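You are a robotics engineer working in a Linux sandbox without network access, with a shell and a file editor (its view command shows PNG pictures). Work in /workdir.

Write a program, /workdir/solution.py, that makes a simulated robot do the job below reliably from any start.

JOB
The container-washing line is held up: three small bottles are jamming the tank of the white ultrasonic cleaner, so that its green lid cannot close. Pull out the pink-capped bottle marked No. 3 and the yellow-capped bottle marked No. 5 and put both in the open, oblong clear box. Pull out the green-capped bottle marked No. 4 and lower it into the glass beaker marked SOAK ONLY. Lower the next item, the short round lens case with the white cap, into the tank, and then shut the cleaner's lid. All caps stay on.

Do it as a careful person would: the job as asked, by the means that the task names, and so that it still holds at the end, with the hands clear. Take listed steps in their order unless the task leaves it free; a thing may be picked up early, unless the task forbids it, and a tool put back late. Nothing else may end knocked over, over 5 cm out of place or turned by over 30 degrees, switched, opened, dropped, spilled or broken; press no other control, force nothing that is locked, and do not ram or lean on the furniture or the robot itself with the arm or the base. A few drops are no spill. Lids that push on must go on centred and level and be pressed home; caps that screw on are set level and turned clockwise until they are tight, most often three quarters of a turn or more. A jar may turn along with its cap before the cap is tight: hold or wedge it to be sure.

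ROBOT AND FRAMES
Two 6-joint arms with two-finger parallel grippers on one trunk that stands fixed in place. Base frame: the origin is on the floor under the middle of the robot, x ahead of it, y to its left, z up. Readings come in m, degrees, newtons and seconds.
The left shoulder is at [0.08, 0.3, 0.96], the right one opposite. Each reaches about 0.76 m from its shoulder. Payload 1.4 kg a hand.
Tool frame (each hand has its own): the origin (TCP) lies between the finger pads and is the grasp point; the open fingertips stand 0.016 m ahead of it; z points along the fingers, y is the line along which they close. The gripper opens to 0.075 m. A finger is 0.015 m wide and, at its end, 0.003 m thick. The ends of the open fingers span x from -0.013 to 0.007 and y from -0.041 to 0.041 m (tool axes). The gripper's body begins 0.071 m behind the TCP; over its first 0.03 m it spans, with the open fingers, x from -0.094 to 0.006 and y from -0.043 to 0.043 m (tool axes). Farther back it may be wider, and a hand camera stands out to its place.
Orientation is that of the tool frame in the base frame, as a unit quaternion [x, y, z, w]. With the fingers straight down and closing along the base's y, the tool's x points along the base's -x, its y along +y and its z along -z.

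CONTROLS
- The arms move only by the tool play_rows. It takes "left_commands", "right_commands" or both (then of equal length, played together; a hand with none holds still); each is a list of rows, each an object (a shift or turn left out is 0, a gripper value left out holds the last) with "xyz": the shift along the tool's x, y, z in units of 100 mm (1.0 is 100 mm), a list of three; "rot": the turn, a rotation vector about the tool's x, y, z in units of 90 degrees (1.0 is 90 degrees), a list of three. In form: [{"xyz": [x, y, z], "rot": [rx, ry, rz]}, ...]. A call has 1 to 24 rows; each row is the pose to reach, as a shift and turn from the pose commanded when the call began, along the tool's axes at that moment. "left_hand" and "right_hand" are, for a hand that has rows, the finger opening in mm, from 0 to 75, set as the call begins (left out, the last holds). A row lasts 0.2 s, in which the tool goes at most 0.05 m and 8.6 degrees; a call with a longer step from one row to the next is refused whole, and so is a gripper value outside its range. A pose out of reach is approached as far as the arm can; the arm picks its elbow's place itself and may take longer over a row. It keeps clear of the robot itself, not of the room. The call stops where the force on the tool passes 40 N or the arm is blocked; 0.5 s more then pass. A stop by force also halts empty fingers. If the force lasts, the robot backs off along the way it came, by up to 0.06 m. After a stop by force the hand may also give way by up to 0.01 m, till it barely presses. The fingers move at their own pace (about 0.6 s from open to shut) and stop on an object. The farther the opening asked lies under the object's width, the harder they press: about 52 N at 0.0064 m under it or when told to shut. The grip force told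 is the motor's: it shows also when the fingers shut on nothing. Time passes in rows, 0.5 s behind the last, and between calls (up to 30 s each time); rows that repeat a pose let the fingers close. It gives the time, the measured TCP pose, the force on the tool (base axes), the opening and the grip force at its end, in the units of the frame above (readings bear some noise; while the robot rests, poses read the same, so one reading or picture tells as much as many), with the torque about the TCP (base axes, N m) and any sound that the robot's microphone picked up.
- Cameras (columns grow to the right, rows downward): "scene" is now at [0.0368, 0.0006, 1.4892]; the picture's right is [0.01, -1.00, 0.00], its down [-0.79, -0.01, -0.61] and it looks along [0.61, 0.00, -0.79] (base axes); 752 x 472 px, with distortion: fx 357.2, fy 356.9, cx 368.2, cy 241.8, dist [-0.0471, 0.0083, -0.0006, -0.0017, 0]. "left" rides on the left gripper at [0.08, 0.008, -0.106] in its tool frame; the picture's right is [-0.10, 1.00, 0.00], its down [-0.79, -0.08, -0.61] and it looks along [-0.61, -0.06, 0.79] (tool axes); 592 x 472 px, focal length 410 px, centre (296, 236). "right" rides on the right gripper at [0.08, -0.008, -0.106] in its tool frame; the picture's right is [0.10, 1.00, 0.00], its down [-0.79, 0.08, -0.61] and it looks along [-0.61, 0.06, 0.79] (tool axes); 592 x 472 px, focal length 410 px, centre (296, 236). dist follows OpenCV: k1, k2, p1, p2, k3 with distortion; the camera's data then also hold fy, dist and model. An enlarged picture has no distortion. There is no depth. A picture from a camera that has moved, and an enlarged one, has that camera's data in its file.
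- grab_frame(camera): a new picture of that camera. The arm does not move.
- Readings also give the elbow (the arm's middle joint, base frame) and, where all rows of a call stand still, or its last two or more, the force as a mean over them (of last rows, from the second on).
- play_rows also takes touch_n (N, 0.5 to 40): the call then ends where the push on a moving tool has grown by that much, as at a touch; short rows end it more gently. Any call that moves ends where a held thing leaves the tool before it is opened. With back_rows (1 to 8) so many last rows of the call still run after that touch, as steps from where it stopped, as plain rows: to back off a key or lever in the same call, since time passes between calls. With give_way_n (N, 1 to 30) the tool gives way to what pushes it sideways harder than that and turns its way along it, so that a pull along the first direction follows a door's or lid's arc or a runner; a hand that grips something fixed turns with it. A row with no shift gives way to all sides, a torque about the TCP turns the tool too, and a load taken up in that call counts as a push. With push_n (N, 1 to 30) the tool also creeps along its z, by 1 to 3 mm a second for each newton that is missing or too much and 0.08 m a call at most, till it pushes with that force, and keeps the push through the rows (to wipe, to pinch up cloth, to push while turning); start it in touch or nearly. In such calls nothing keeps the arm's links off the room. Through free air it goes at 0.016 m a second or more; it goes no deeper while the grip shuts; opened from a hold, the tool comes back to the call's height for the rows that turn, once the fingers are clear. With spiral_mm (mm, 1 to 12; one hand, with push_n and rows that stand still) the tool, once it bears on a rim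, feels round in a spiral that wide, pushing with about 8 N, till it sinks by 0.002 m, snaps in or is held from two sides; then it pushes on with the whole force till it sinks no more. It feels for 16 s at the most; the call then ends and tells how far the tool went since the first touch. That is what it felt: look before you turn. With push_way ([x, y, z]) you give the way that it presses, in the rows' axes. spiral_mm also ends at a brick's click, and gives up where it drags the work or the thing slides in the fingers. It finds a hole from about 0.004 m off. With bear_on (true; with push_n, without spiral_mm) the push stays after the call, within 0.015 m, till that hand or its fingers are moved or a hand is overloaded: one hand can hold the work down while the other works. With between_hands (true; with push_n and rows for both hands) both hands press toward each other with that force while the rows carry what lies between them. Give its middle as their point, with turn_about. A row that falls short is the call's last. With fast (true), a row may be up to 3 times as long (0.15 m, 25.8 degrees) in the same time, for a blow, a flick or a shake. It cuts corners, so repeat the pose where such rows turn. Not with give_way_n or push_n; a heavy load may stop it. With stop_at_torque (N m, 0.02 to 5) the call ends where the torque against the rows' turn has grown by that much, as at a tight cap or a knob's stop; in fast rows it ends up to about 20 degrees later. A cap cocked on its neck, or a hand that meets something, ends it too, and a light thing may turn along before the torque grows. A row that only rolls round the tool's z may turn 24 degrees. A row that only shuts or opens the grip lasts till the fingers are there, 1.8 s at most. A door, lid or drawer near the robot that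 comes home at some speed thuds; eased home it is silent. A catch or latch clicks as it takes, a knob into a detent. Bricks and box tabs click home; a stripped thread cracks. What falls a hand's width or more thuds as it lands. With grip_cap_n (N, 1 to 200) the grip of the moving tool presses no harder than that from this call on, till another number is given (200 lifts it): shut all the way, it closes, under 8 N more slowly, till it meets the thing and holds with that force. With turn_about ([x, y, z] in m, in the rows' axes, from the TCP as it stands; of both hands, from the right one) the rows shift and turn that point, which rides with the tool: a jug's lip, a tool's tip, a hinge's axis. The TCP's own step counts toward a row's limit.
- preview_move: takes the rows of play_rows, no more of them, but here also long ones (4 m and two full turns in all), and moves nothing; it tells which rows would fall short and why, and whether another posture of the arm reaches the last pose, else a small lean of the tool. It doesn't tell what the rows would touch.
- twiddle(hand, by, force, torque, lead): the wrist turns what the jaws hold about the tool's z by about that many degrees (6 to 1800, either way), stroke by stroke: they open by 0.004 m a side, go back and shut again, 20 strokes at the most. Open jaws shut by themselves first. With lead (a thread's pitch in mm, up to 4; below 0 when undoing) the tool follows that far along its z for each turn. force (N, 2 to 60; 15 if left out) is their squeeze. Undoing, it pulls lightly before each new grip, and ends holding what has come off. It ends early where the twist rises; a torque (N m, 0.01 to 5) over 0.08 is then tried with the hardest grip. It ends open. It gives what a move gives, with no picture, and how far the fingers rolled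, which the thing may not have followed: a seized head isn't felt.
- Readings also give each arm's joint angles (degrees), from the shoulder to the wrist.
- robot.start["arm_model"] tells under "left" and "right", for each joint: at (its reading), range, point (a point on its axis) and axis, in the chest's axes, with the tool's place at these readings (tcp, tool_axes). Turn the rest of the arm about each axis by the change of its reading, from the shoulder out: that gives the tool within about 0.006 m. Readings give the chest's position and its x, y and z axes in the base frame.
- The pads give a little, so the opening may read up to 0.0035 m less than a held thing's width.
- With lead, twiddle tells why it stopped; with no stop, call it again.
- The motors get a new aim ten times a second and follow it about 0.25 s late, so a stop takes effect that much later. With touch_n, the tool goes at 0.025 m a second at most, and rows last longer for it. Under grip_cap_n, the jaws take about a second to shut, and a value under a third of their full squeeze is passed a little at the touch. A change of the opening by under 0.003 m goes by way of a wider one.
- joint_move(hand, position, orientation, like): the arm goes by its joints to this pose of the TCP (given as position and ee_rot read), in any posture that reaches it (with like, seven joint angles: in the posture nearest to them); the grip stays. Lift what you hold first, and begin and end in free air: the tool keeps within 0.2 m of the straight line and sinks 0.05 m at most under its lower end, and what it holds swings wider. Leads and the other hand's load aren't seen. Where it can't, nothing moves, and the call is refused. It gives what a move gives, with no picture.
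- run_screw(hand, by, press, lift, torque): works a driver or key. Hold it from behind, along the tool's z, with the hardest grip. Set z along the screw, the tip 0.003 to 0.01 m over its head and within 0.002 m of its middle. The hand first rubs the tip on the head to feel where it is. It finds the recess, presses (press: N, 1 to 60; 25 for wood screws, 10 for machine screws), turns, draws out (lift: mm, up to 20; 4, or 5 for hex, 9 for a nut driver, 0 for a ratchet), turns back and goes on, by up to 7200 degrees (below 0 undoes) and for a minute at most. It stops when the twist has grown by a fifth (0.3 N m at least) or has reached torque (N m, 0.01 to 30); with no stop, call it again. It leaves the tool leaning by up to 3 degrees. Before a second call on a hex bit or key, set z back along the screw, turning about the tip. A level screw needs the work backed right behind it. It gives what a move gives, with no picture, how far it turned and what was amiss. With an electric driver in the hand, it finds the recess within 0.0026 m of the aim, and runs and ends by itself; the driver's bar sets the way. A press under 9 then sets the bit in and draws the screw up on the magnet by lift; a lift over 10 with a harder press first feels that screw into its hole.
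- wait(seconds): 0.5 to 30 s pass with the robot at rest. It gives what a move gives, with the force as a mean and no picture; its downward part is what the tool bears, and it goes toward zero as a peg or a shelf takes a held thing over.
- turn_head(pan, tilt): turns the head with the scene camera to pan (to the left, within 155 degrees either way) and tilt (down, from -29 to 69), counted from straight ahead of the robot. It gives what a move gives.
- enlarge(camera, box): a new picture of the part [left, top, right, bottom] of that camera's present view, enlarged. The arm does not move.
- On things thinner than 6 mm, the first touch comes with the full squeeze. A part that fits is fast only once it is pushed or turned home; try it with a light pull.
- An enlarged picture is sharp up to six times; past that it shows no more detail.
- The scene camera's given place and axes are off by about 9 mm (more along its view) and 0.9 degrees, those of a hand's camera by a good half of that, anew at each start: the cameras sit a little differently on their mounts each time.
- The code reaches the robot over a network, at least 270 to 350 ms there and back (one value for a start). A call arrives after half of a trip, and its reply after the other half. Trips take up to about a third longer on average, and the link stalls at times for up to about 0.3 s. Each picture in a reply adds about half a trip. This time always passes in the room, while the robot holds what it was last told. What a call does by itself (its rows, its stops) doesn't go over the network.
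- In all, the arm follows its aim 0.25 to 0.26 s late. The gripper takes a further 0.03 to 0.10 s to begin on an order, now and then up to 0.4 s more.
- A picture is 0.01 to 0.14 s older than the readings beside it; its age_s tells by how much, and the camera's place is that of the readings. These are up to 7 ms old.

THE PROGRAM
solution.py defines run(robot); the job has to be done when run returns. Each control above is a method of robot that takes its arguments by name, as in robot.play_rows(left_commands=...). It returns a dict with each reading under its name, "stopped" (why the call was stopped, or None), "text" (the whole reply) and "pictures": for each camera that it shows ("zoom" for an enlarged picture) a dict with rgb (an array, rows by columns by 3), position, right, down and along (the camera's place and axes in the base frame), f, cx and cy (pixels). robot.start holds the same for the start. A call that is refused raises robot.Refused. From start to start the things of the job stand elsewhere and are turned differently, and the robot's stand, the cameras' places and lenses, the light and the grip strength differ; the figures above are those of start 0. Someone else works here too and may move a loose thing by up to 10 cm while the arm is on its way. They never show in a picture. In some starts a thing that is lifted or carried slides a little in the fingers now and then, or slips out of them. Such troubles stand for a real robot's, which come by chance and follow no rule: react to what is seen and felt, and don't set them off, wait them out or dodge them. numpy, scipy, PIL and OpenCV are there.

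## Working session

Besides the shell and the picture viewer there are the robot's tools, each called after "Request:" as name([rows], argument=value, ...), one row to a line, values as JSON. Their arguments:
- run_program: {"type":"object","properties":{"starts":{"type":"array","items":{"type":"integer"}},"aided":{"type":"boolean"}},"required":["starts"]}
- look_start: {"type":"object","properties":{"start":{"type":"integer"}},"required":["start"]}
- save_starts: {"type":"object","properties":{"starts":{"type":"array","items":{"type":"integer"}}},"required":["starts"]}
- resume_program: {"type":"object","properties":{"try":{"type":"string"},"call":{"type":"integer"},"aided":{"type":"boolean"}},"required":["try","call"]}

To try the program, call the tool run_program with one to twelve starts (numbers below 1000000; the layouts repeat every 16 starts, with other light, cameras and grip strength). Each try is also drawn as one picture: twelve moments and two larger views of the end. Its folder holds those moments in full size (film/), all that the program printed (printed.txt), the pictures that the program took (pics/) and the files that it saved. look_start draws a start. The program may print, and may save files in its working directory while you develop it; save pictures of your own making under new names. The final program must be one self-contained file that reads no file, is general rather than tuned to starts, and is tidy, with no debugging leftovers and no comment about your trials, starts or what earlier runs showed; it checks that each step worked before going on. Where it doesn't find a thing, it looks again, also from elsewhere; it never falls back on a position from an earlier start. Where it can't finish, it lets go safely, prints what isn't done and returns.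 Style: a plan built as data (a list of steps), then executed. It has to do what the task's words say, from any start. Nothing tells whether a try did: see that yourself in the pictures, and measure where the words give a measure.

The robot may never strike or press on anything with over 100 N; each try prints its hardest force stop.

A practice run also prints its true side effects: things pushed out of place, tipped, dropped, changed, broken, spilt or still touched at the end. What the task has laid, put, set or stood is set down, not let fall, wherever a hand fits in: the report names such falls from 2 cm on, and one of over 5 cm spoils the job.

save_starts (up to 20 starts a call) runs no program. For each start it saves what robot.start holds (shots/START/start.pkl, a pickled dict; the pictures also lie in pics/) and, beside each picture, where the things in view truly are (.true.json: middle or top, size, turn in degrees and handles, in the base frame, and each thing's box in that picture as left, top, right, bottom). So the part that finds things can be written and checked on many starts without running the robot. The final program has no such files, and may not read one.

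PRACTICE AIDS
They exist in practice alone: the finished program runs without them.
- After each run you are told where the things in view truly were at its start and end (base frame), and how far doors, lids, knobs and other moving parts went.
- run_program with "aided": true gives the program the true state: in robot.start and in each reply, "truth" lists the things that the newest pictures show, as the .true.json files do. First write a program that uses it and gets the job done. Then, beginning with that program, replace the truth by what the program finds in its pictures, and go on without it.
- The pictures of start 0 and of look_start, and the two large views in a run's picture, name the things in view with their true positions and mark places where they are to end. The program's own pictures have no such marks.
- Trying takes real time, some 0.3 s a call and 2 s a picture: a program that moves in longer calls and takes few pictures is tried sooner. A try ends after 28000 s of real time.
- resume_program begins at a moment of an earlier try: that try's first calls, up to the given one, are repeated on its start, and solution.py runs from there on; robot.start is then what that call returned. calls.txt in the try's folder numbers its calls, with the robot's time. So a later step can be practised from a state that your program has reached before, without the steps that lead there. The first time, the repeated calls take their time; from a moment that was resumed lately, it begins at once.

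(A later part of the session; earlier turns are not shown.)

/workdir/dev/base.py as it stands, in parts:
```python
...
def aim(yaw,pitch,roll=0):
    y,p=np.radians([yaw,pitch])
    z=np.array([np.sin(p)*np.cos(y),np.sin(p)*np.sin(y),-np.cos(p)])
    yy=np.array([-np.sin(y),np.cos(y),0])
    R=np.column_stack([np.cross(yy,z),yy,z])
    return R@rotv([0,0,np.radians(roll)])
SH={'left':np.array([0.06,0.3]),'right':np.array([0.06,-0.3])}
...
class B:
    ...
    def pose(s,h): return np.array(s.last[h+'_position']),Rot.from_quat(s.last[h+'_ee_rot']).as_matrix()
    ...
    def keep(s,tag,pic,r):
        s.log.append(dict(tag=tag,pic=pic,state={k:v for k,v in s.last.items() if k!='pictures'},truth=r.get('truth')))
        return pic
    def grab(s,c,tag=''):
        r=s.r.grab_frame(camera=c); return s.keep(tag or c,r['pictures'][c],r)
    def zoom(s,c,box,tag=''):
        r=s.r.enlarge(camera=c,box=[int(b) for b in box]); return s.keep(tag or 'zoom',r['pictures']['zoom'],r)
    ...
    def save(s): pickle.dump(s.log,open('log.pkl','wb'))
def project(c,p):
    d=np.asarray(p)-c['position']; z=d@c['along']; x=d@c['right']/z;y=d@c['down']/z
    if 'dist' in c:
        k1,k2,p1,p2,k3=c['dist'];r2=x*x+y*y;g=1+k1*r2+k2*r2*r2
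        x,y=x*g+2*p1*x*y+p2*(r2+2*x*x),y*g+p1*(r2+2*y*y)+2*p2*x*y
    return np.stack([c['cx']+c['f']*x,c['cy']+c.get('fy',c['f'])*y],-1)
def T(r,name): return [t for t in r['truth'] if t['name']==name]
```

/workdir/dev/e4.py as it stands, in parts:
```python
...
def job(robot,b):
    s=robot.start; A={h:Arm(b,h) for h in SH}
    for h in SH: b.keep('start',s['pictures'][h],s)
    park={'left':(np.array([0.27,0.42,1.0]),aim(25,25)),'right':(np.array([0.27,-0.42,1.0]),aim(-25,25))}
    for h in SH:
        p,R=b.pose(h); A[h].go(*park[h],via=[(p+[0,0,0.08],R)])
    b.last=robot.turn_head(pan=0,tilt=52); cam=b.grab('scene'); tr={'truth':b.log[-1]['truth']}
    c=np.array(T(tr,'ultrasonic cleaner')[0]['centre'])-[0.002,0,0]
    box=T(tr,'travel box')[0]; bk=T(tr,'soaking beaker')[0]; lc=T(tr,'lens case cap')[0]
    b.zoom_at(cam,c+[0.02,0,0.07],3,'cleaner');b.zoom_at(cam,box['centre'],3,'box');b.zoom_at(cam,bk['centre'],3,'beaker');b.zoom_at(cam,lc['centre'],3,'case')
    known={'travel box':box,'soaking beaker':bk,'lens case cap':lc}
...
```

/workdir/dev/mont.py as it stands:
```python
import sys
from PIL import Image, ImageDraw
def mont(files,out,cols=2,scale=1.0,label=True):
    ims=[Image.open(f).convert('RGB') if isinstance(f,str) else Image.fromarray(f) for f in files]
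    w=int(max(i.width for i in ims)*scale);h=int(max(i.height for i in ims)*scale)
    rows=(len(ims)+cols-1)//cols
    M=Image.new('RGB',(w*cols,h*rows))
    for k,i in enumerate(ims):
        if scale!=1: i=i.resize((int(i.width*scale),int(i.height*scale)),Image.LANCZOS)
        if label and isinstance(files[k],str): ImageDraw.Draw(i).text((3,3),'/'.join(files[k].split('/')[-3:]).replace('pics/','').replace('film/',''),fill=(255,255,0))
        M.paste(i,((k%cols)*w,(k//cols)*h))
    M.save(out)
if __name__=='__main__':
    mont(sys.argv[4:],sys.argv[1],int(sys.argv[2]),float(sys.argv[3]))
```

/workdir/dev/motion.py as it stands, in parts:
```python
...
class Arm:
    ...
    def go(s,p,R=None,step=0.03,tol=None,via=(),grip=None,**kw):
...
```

View /tmp/m.png

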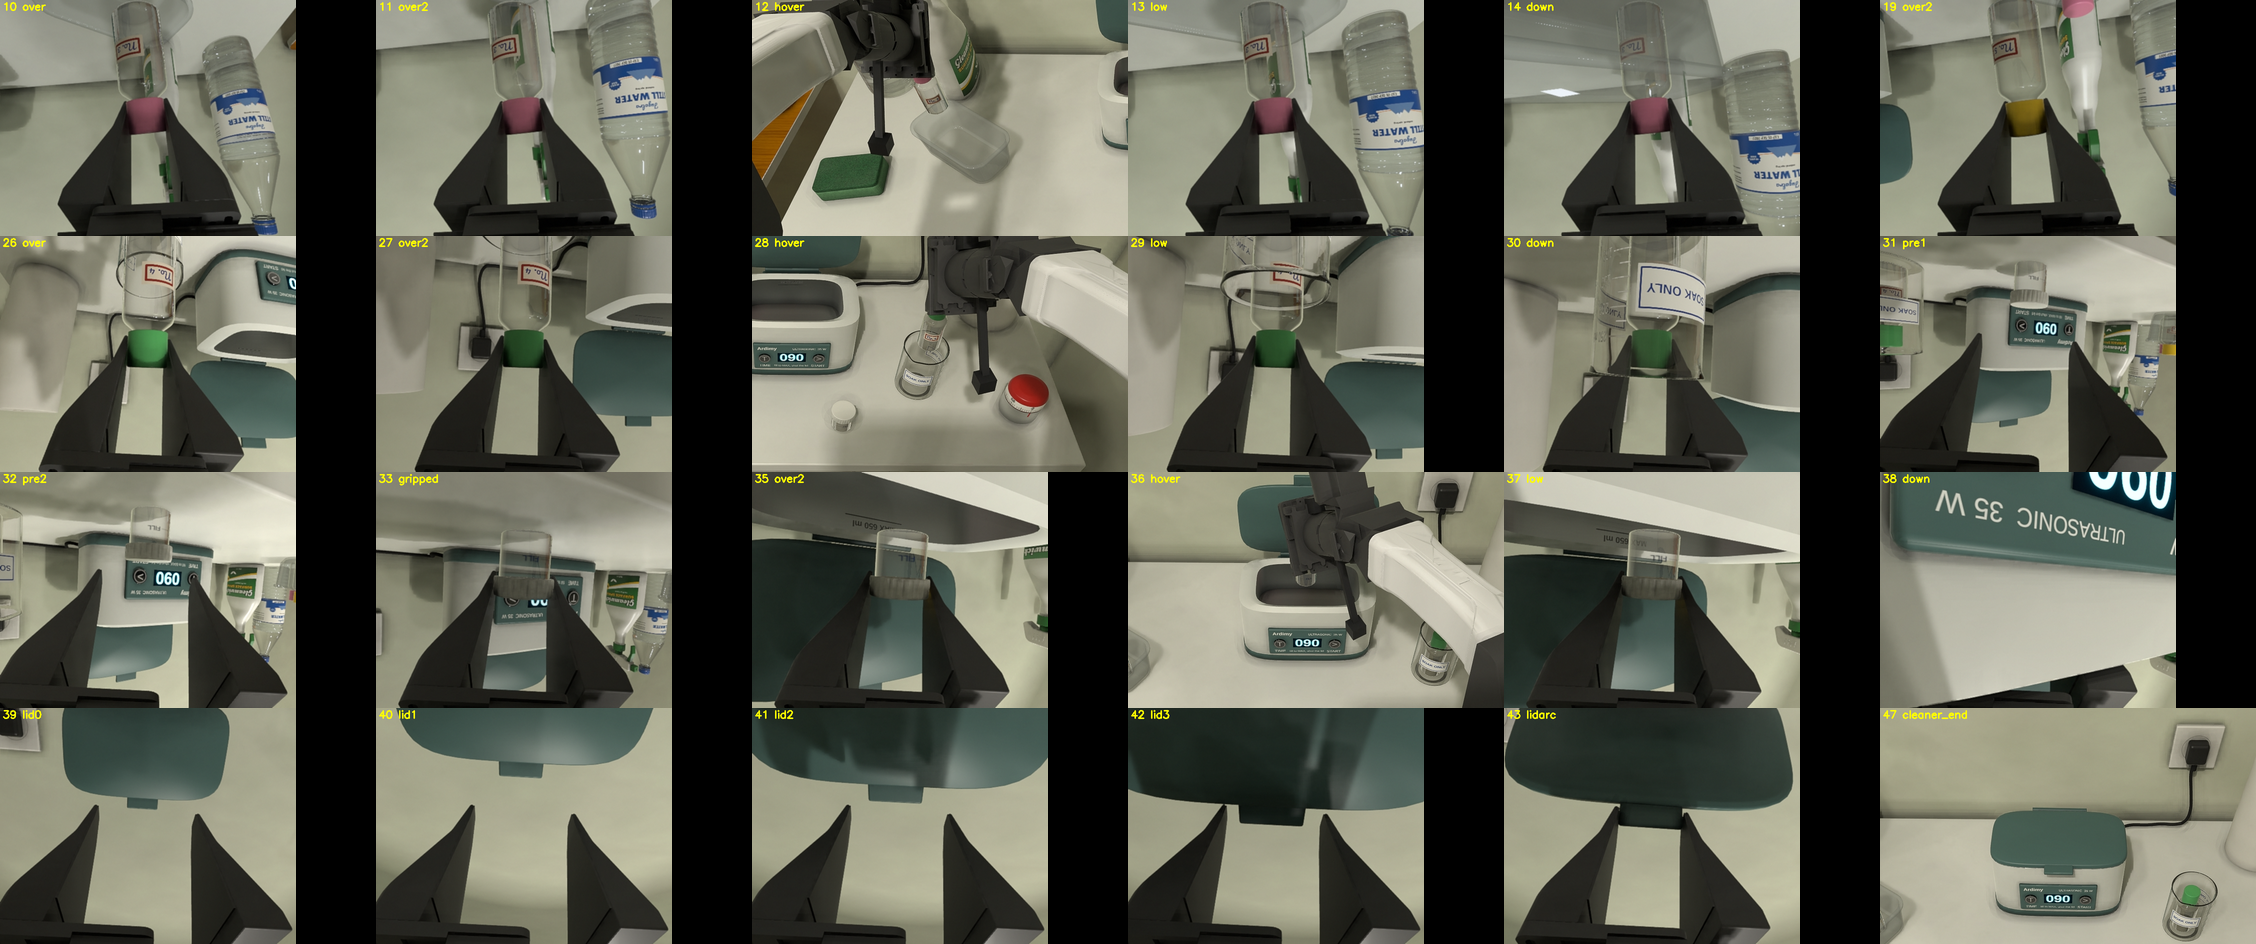

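```bash
cd /workdir; cat > dev/data.py <<'E'
import sys,glob,json; sys.path.insert(0,'/workdir/dev')
from base import *
from mont import mont
def logs(pat='runs/00[46]_*'):
    for d in sorted(glob.glob('/workdir/'+pat)):
        try: L=pickle.load(open(d+'/log.pkl','rb'))
        except Exception: continue
        yield d.split('/')[-1],L
def shots():
    for s in range(16):
        d=pickle.load(open(f'/workdir/shots/{s}/start.pkl','rb'))
        t=json.load(open(glob.glob(f'/workdir/shots/{s}/pics/*scene*.true.json')[0]))['things']
        yield s,d,t
def TT(t,name): return [x for x in t if x['name']==name]
E
cat > /tmp/a.py <<'E'
import sys; sys.path.insert(0,'dev')
from data import *
def chroma(im):
    l=np.log(im.astype(np.float32)+4); return np.dstack([l[...,0]-l[...,1],l[...,2]-l[...,1]]),l.mean(-1)
for n,L in logs():
    print(n,[ (e['tag']) for e in L][:9], len(L))
ims=[]
for n,L in logs():
    for e in L:
        if e['tag'] in('cleaner','pre1','pre2') and len(ims)%6 in (0,1,2,3,4,5):
            pass
    idx=[i for i,e in enumerate(L) if e['tag']=='cleaner'][:1]+[i for i,e in enumerate(L) if e['tag']=='pre2'][:4]
    if len(idx)==5: ims+=[L[i]['pic']['rgb'] for i in idx]
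mont(ims,'/tmp/m.png',5,0.5)
E
python3 /tmp/a.py
```

```text
004_start0 ['scene', 'cleaner', 'box', 'beaker', 'case', 'pre1', 'pre2', 'gripped', 'lifted'] 49
004_start2 ['scene', 'cleaner', 'box', 'beaker', 'case', 'pre1', 'pre2', 'gripped', 'lifted'] 49
006_start1 ['start', 'start', 'scene'] 3
006_start3 ['start', 'start', 'scene'] 3
006_start4 ['start', 'start', 'scene', 'cleaner', 'box', 'beaker', 'case', 'pre1', 'pre2'] 50
006_start5 ['start', 'start', 'scene', 'cleaner', 'box', 'beaker', 'case', 'pre1', 'pre2'] 50
006_start6 ['start', 'start', 'scene', 'cleaner', 'box', 'beaker', 'case', 'pre1', 'pre2'] 50
006_start7 ['start', 'start', 'scene', 'cleaner', 'box', 'beaker', 'case', 'pre1', 'pre2'] 50
```

View /tmp/m.png

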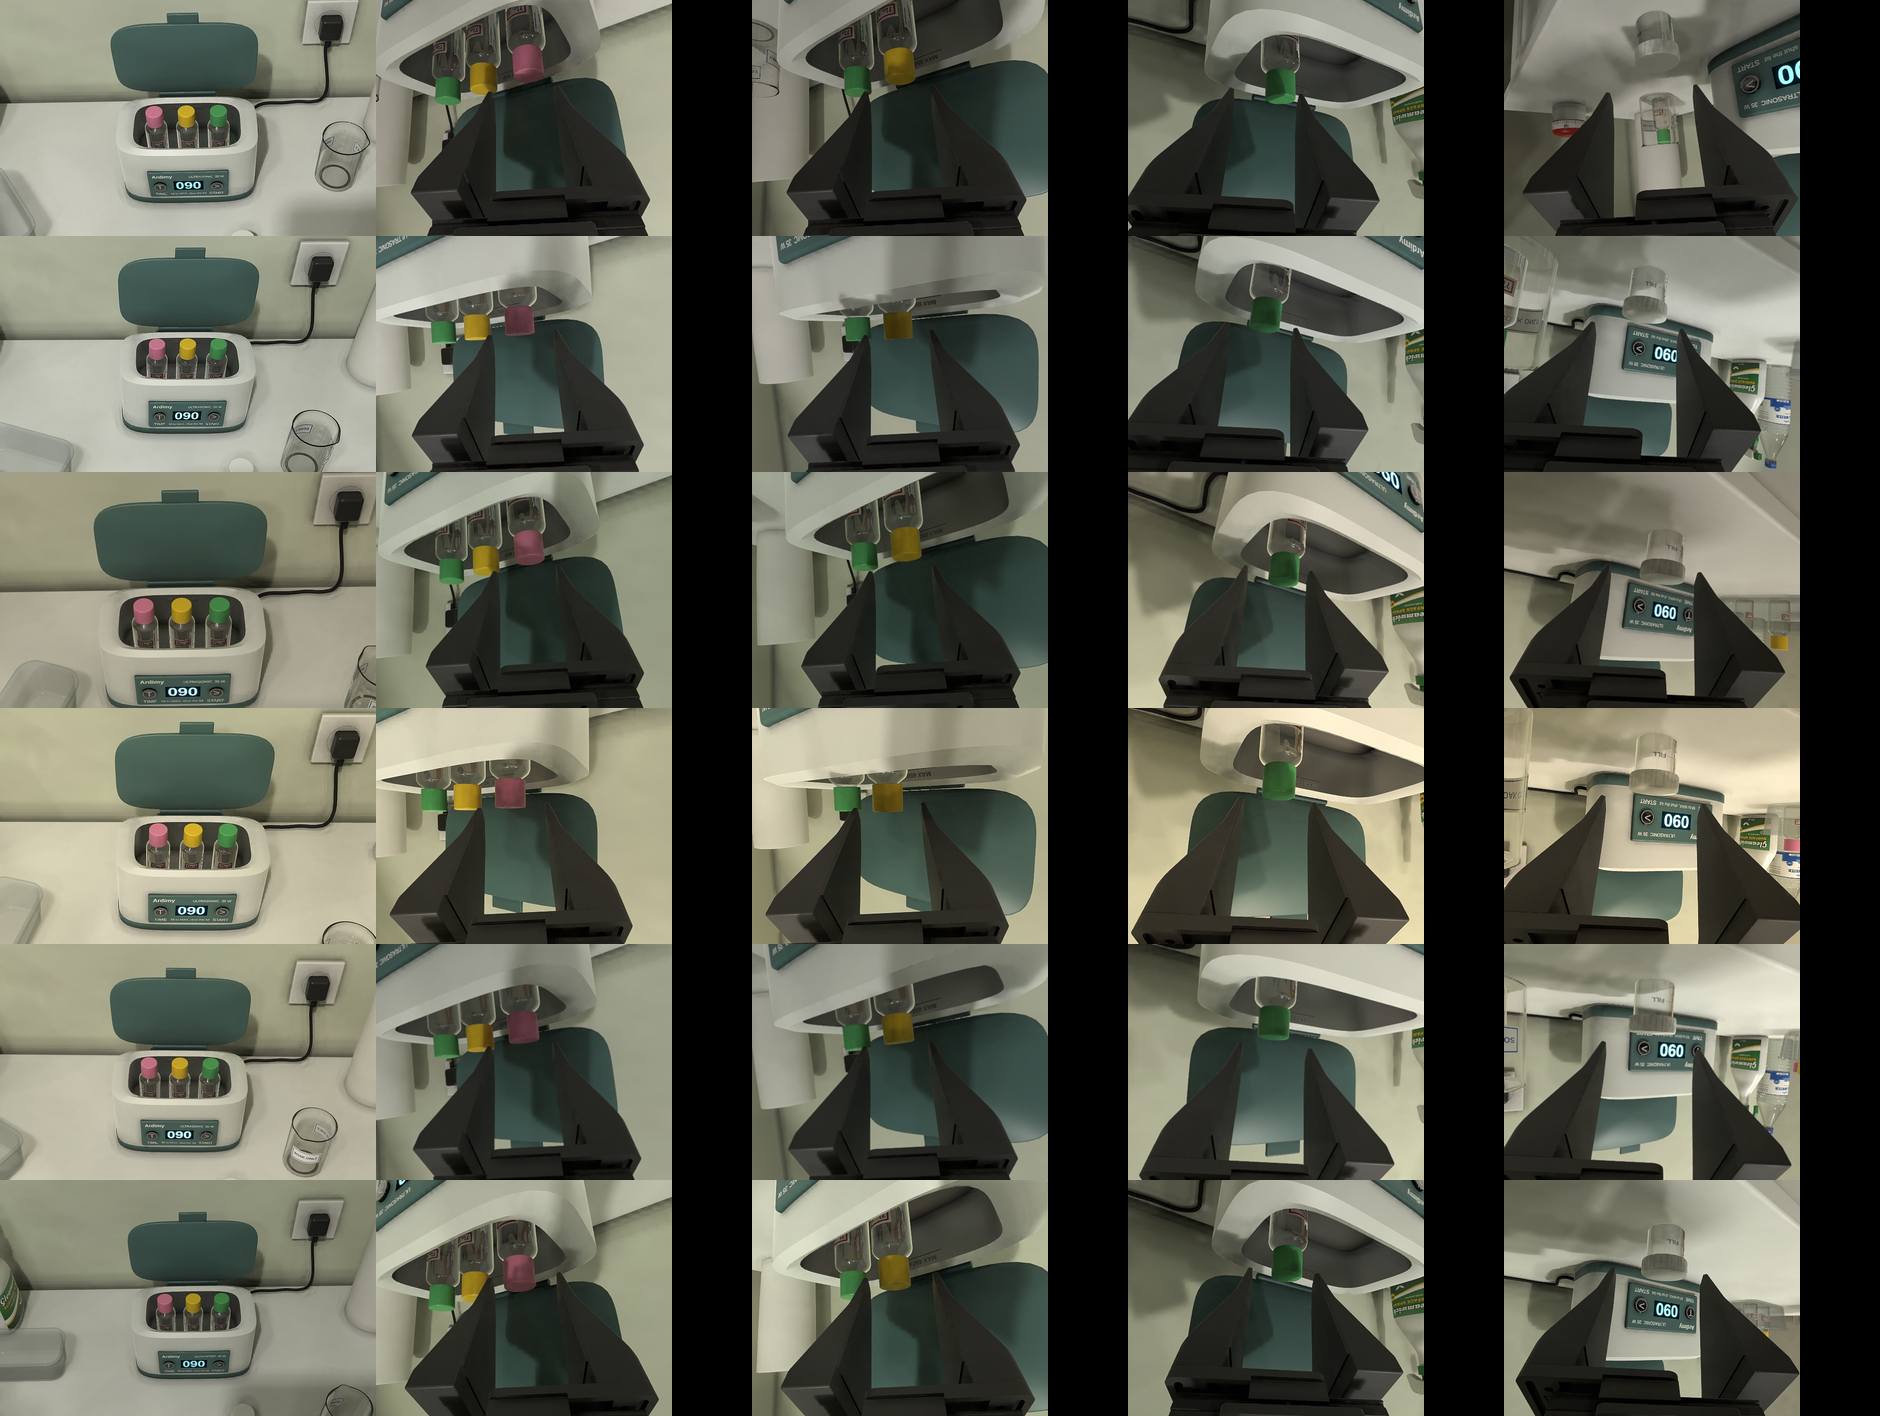

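```bash
cd /workdir; cat > /tmp/a.py <<'E'
import sys; sys.path.insert(0,'dev')
from data import *
def chroma(im):
    l=np.log(cv2.GaussianBlur(im.astype(np.float32),(0,0),0.8)+4); c=np.dstack([l[...,0]-l[...,1],l[...,2]-l[...,1]]); v=l.mean(-1)
    w=np.median(c[v>np.percentile(v,75)],0)
    return c-w,v,w
W=600
def plot(sel):
    H=np.zeros((W,W),np.float32)
    for im in sel:
        c,v,w=chroma(im); m=v>np.log(20)
        h=np.histogram2d(c[m][:,1],c[m][:,0],bins=W,range=[[-2.2,1.3],[-1.5,2.0]])[0]; H+=h
    o=cv2.applyColorMap(np.uint8(np.clip(np.log1p(H)*35,0,255)),cv2.COLORMAP_INFERNO)[...,::-1].copy()
    for t in np.arange(-2,2.1,0.5):
        x=int((t+1.5)/3.5*W); y=int((t+2.2)/3.5*W)
        cv2.line(o,(x,0),(x,W),(60,90,60),1); cv2.line(o,(0,y),(W,y),(60,90,60),1)
        cv2.putText(o,str(t),(x,12),0,0.4,(255,255,255)); cv2.putText(o,str(t),(0,y),0,0.4,(255,255,255))
    return o
A=[e['pic']['rgb'] for n,L in logs() for e in L if e['tag']=='cleaner']
B=[e['pic']['rgb'] for n,L in logs() for e in L if e['tag'] in('pre1','pre2','gripped','lifted')]
C=[d['pictures']['scene']['rgb'][100:260,280:460] for s,d,t in shots()]
for im in A+B[::8]+C: print(np.round(chroma(im)[2],2),end=' ')
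mont([plot(A),plot(B),plot(C)],'/tmp/m.png',3,1)
E
python3 /tmp/a.py
```

```text
[-0.   -0.07] [-0.01 -0.06] [ 0.02 -0.12] [ 0.03 -0.14] [ 0.02 -0.11] [-0.   -0.09] [ 0.   -0.14] [-0.02 -0.14] [-0.   -0.07] [-0.01 -0.06] [-0.03 -0.1 ] [ 0.03 -0.1 ] [ 0.05 -0.22] [-0.01 -0.09] [ 0.01 -0.09] [-0.01 -0.13] [-0.01 -0.07] [ 0.12 -0.24] [-0.01 -0.07] [ 0.06 -0.21] [ 0.02 -0.12] [ 0.02 -0.21] [ 0.01 -0.12] [-0.01 -0.15] [ 0.12 -0.17] [ 0.01 -0.1 ] [ 0.05 -0.19] [ 0.03 -0.19] [-0.05 -0.15] [-0.02 -0.16] [ 0.02 -0.12] [ 0.04 -0.17] 
```

View /tmp/m.png

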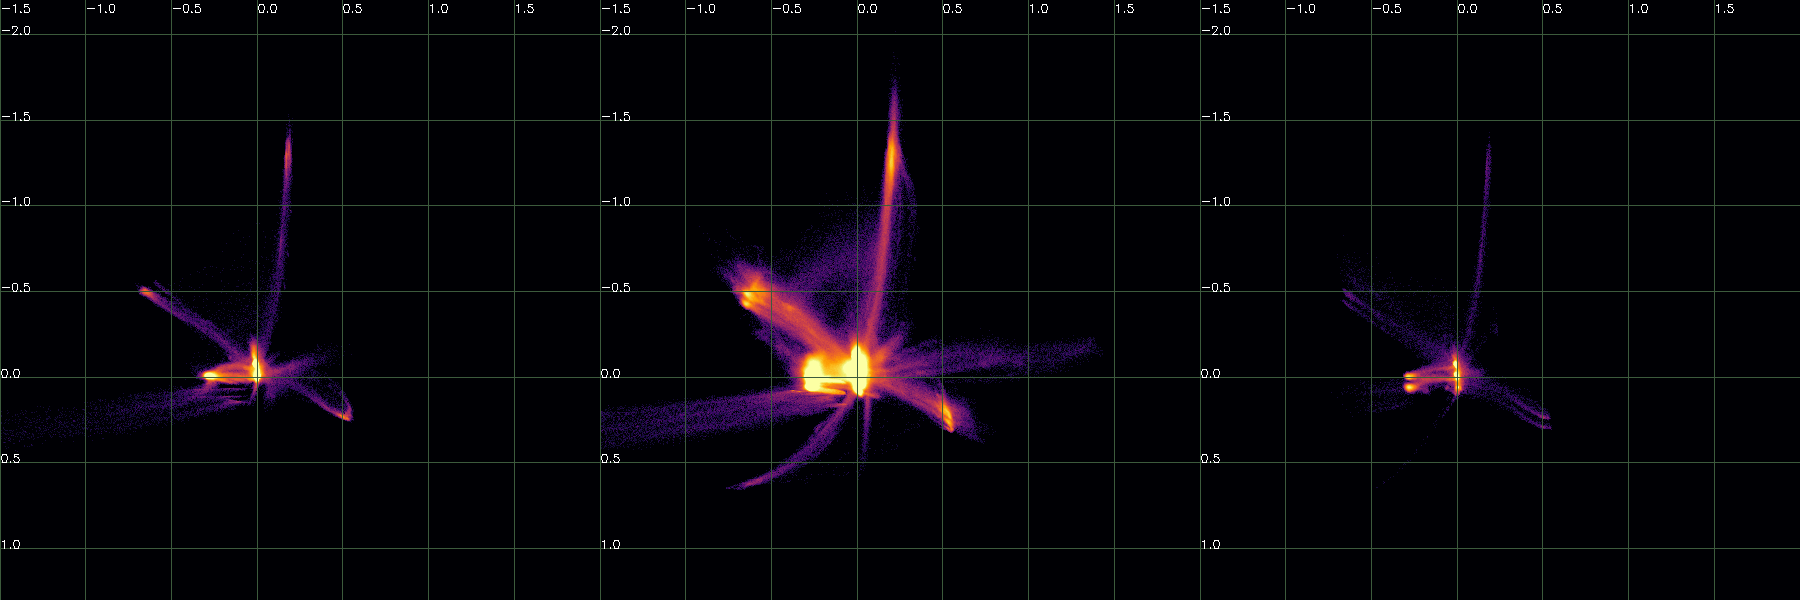

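```bash
cd /workdir; cat > dev/e5.py <<'E'
def look_at(b,cam,p,width,tag):
    d=np.array(p)-cam['position']; z=d@cam['along']
    u,v=project(cam,p); w=cam['f']*width/z/2; h=w*472/752
    u=np.clip(u,w,752-w);v=np.clip(v,h,472-h)
    return b.zoom('scene',[round(u-w),round(v-h),round(u+w),round(v+h)],tag)
def run(robot):
    b=B(robot); b.mlog=[]
    s=robot.start; A={h:Arm(b,h) for h in SH}
    for h in ('left','right','scene'): b.keep('start_'+h,s['pictures'][h],s)
    park={'left':(np.array([0.27,0.42,1.0]),aim(25,25)),'right':(np.array([0.27,-0.42,1.0]),aim(-25,25))}
    import io,contextlib
    with contextlib.redirect_stdout(io.StringIO()):
        for h in SH:
            p,R=b.pose(h); A[h].go(*park[h],via=[(p+[0,0,0.08],R)])
    b.last=robot.turn_head(pan=0,tilt=52); cam=b.grab('scene')
    look_at(b,cam,(0.58,0.27,0.84),0.62,'L'); look_at(b,cam,(0.58,-0.27,0.84),0.62,'R')
    tr={'truth':b.log[-3]['truth']+s['truth']+b.log[-1]['truth']+b.log[-2]['truth']}
    c=np.array(T(tr,'ultrasonic cleaner')[0]['centre'])
    look_at(b,cam,c+[0.02,0,0.07],0.55,'cleaner')
    for n,w in (('travel box',0.36),('soaking beaker',0.3),('lens case',0.3)):
        t=T(tr,n) or T(tr,n+' cap')
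        if t: look_at(b,cam,t[0]['centre'],w,n)
    b.save()
E
cat dev/base.py > solution.py; sed -n '/^class Kin/,/^if __name__/p' dev/kin.py | sed '$d' >> solution.py; cat dev/motion.py dev/e5.py >> solution.py; python3 -c "import solution"
python3 - <<'E'
import sys; sys.path.insert(0,'dev')
from data import *
ims=[]
for s,d,t in shots():
    if s<8:
        for h in ('left','right'): ims.append(d['pictures'][h]['rgb'])
mont(ims,'/tmp/m.png',4,0.7)
E
```

```text
(no output)
```

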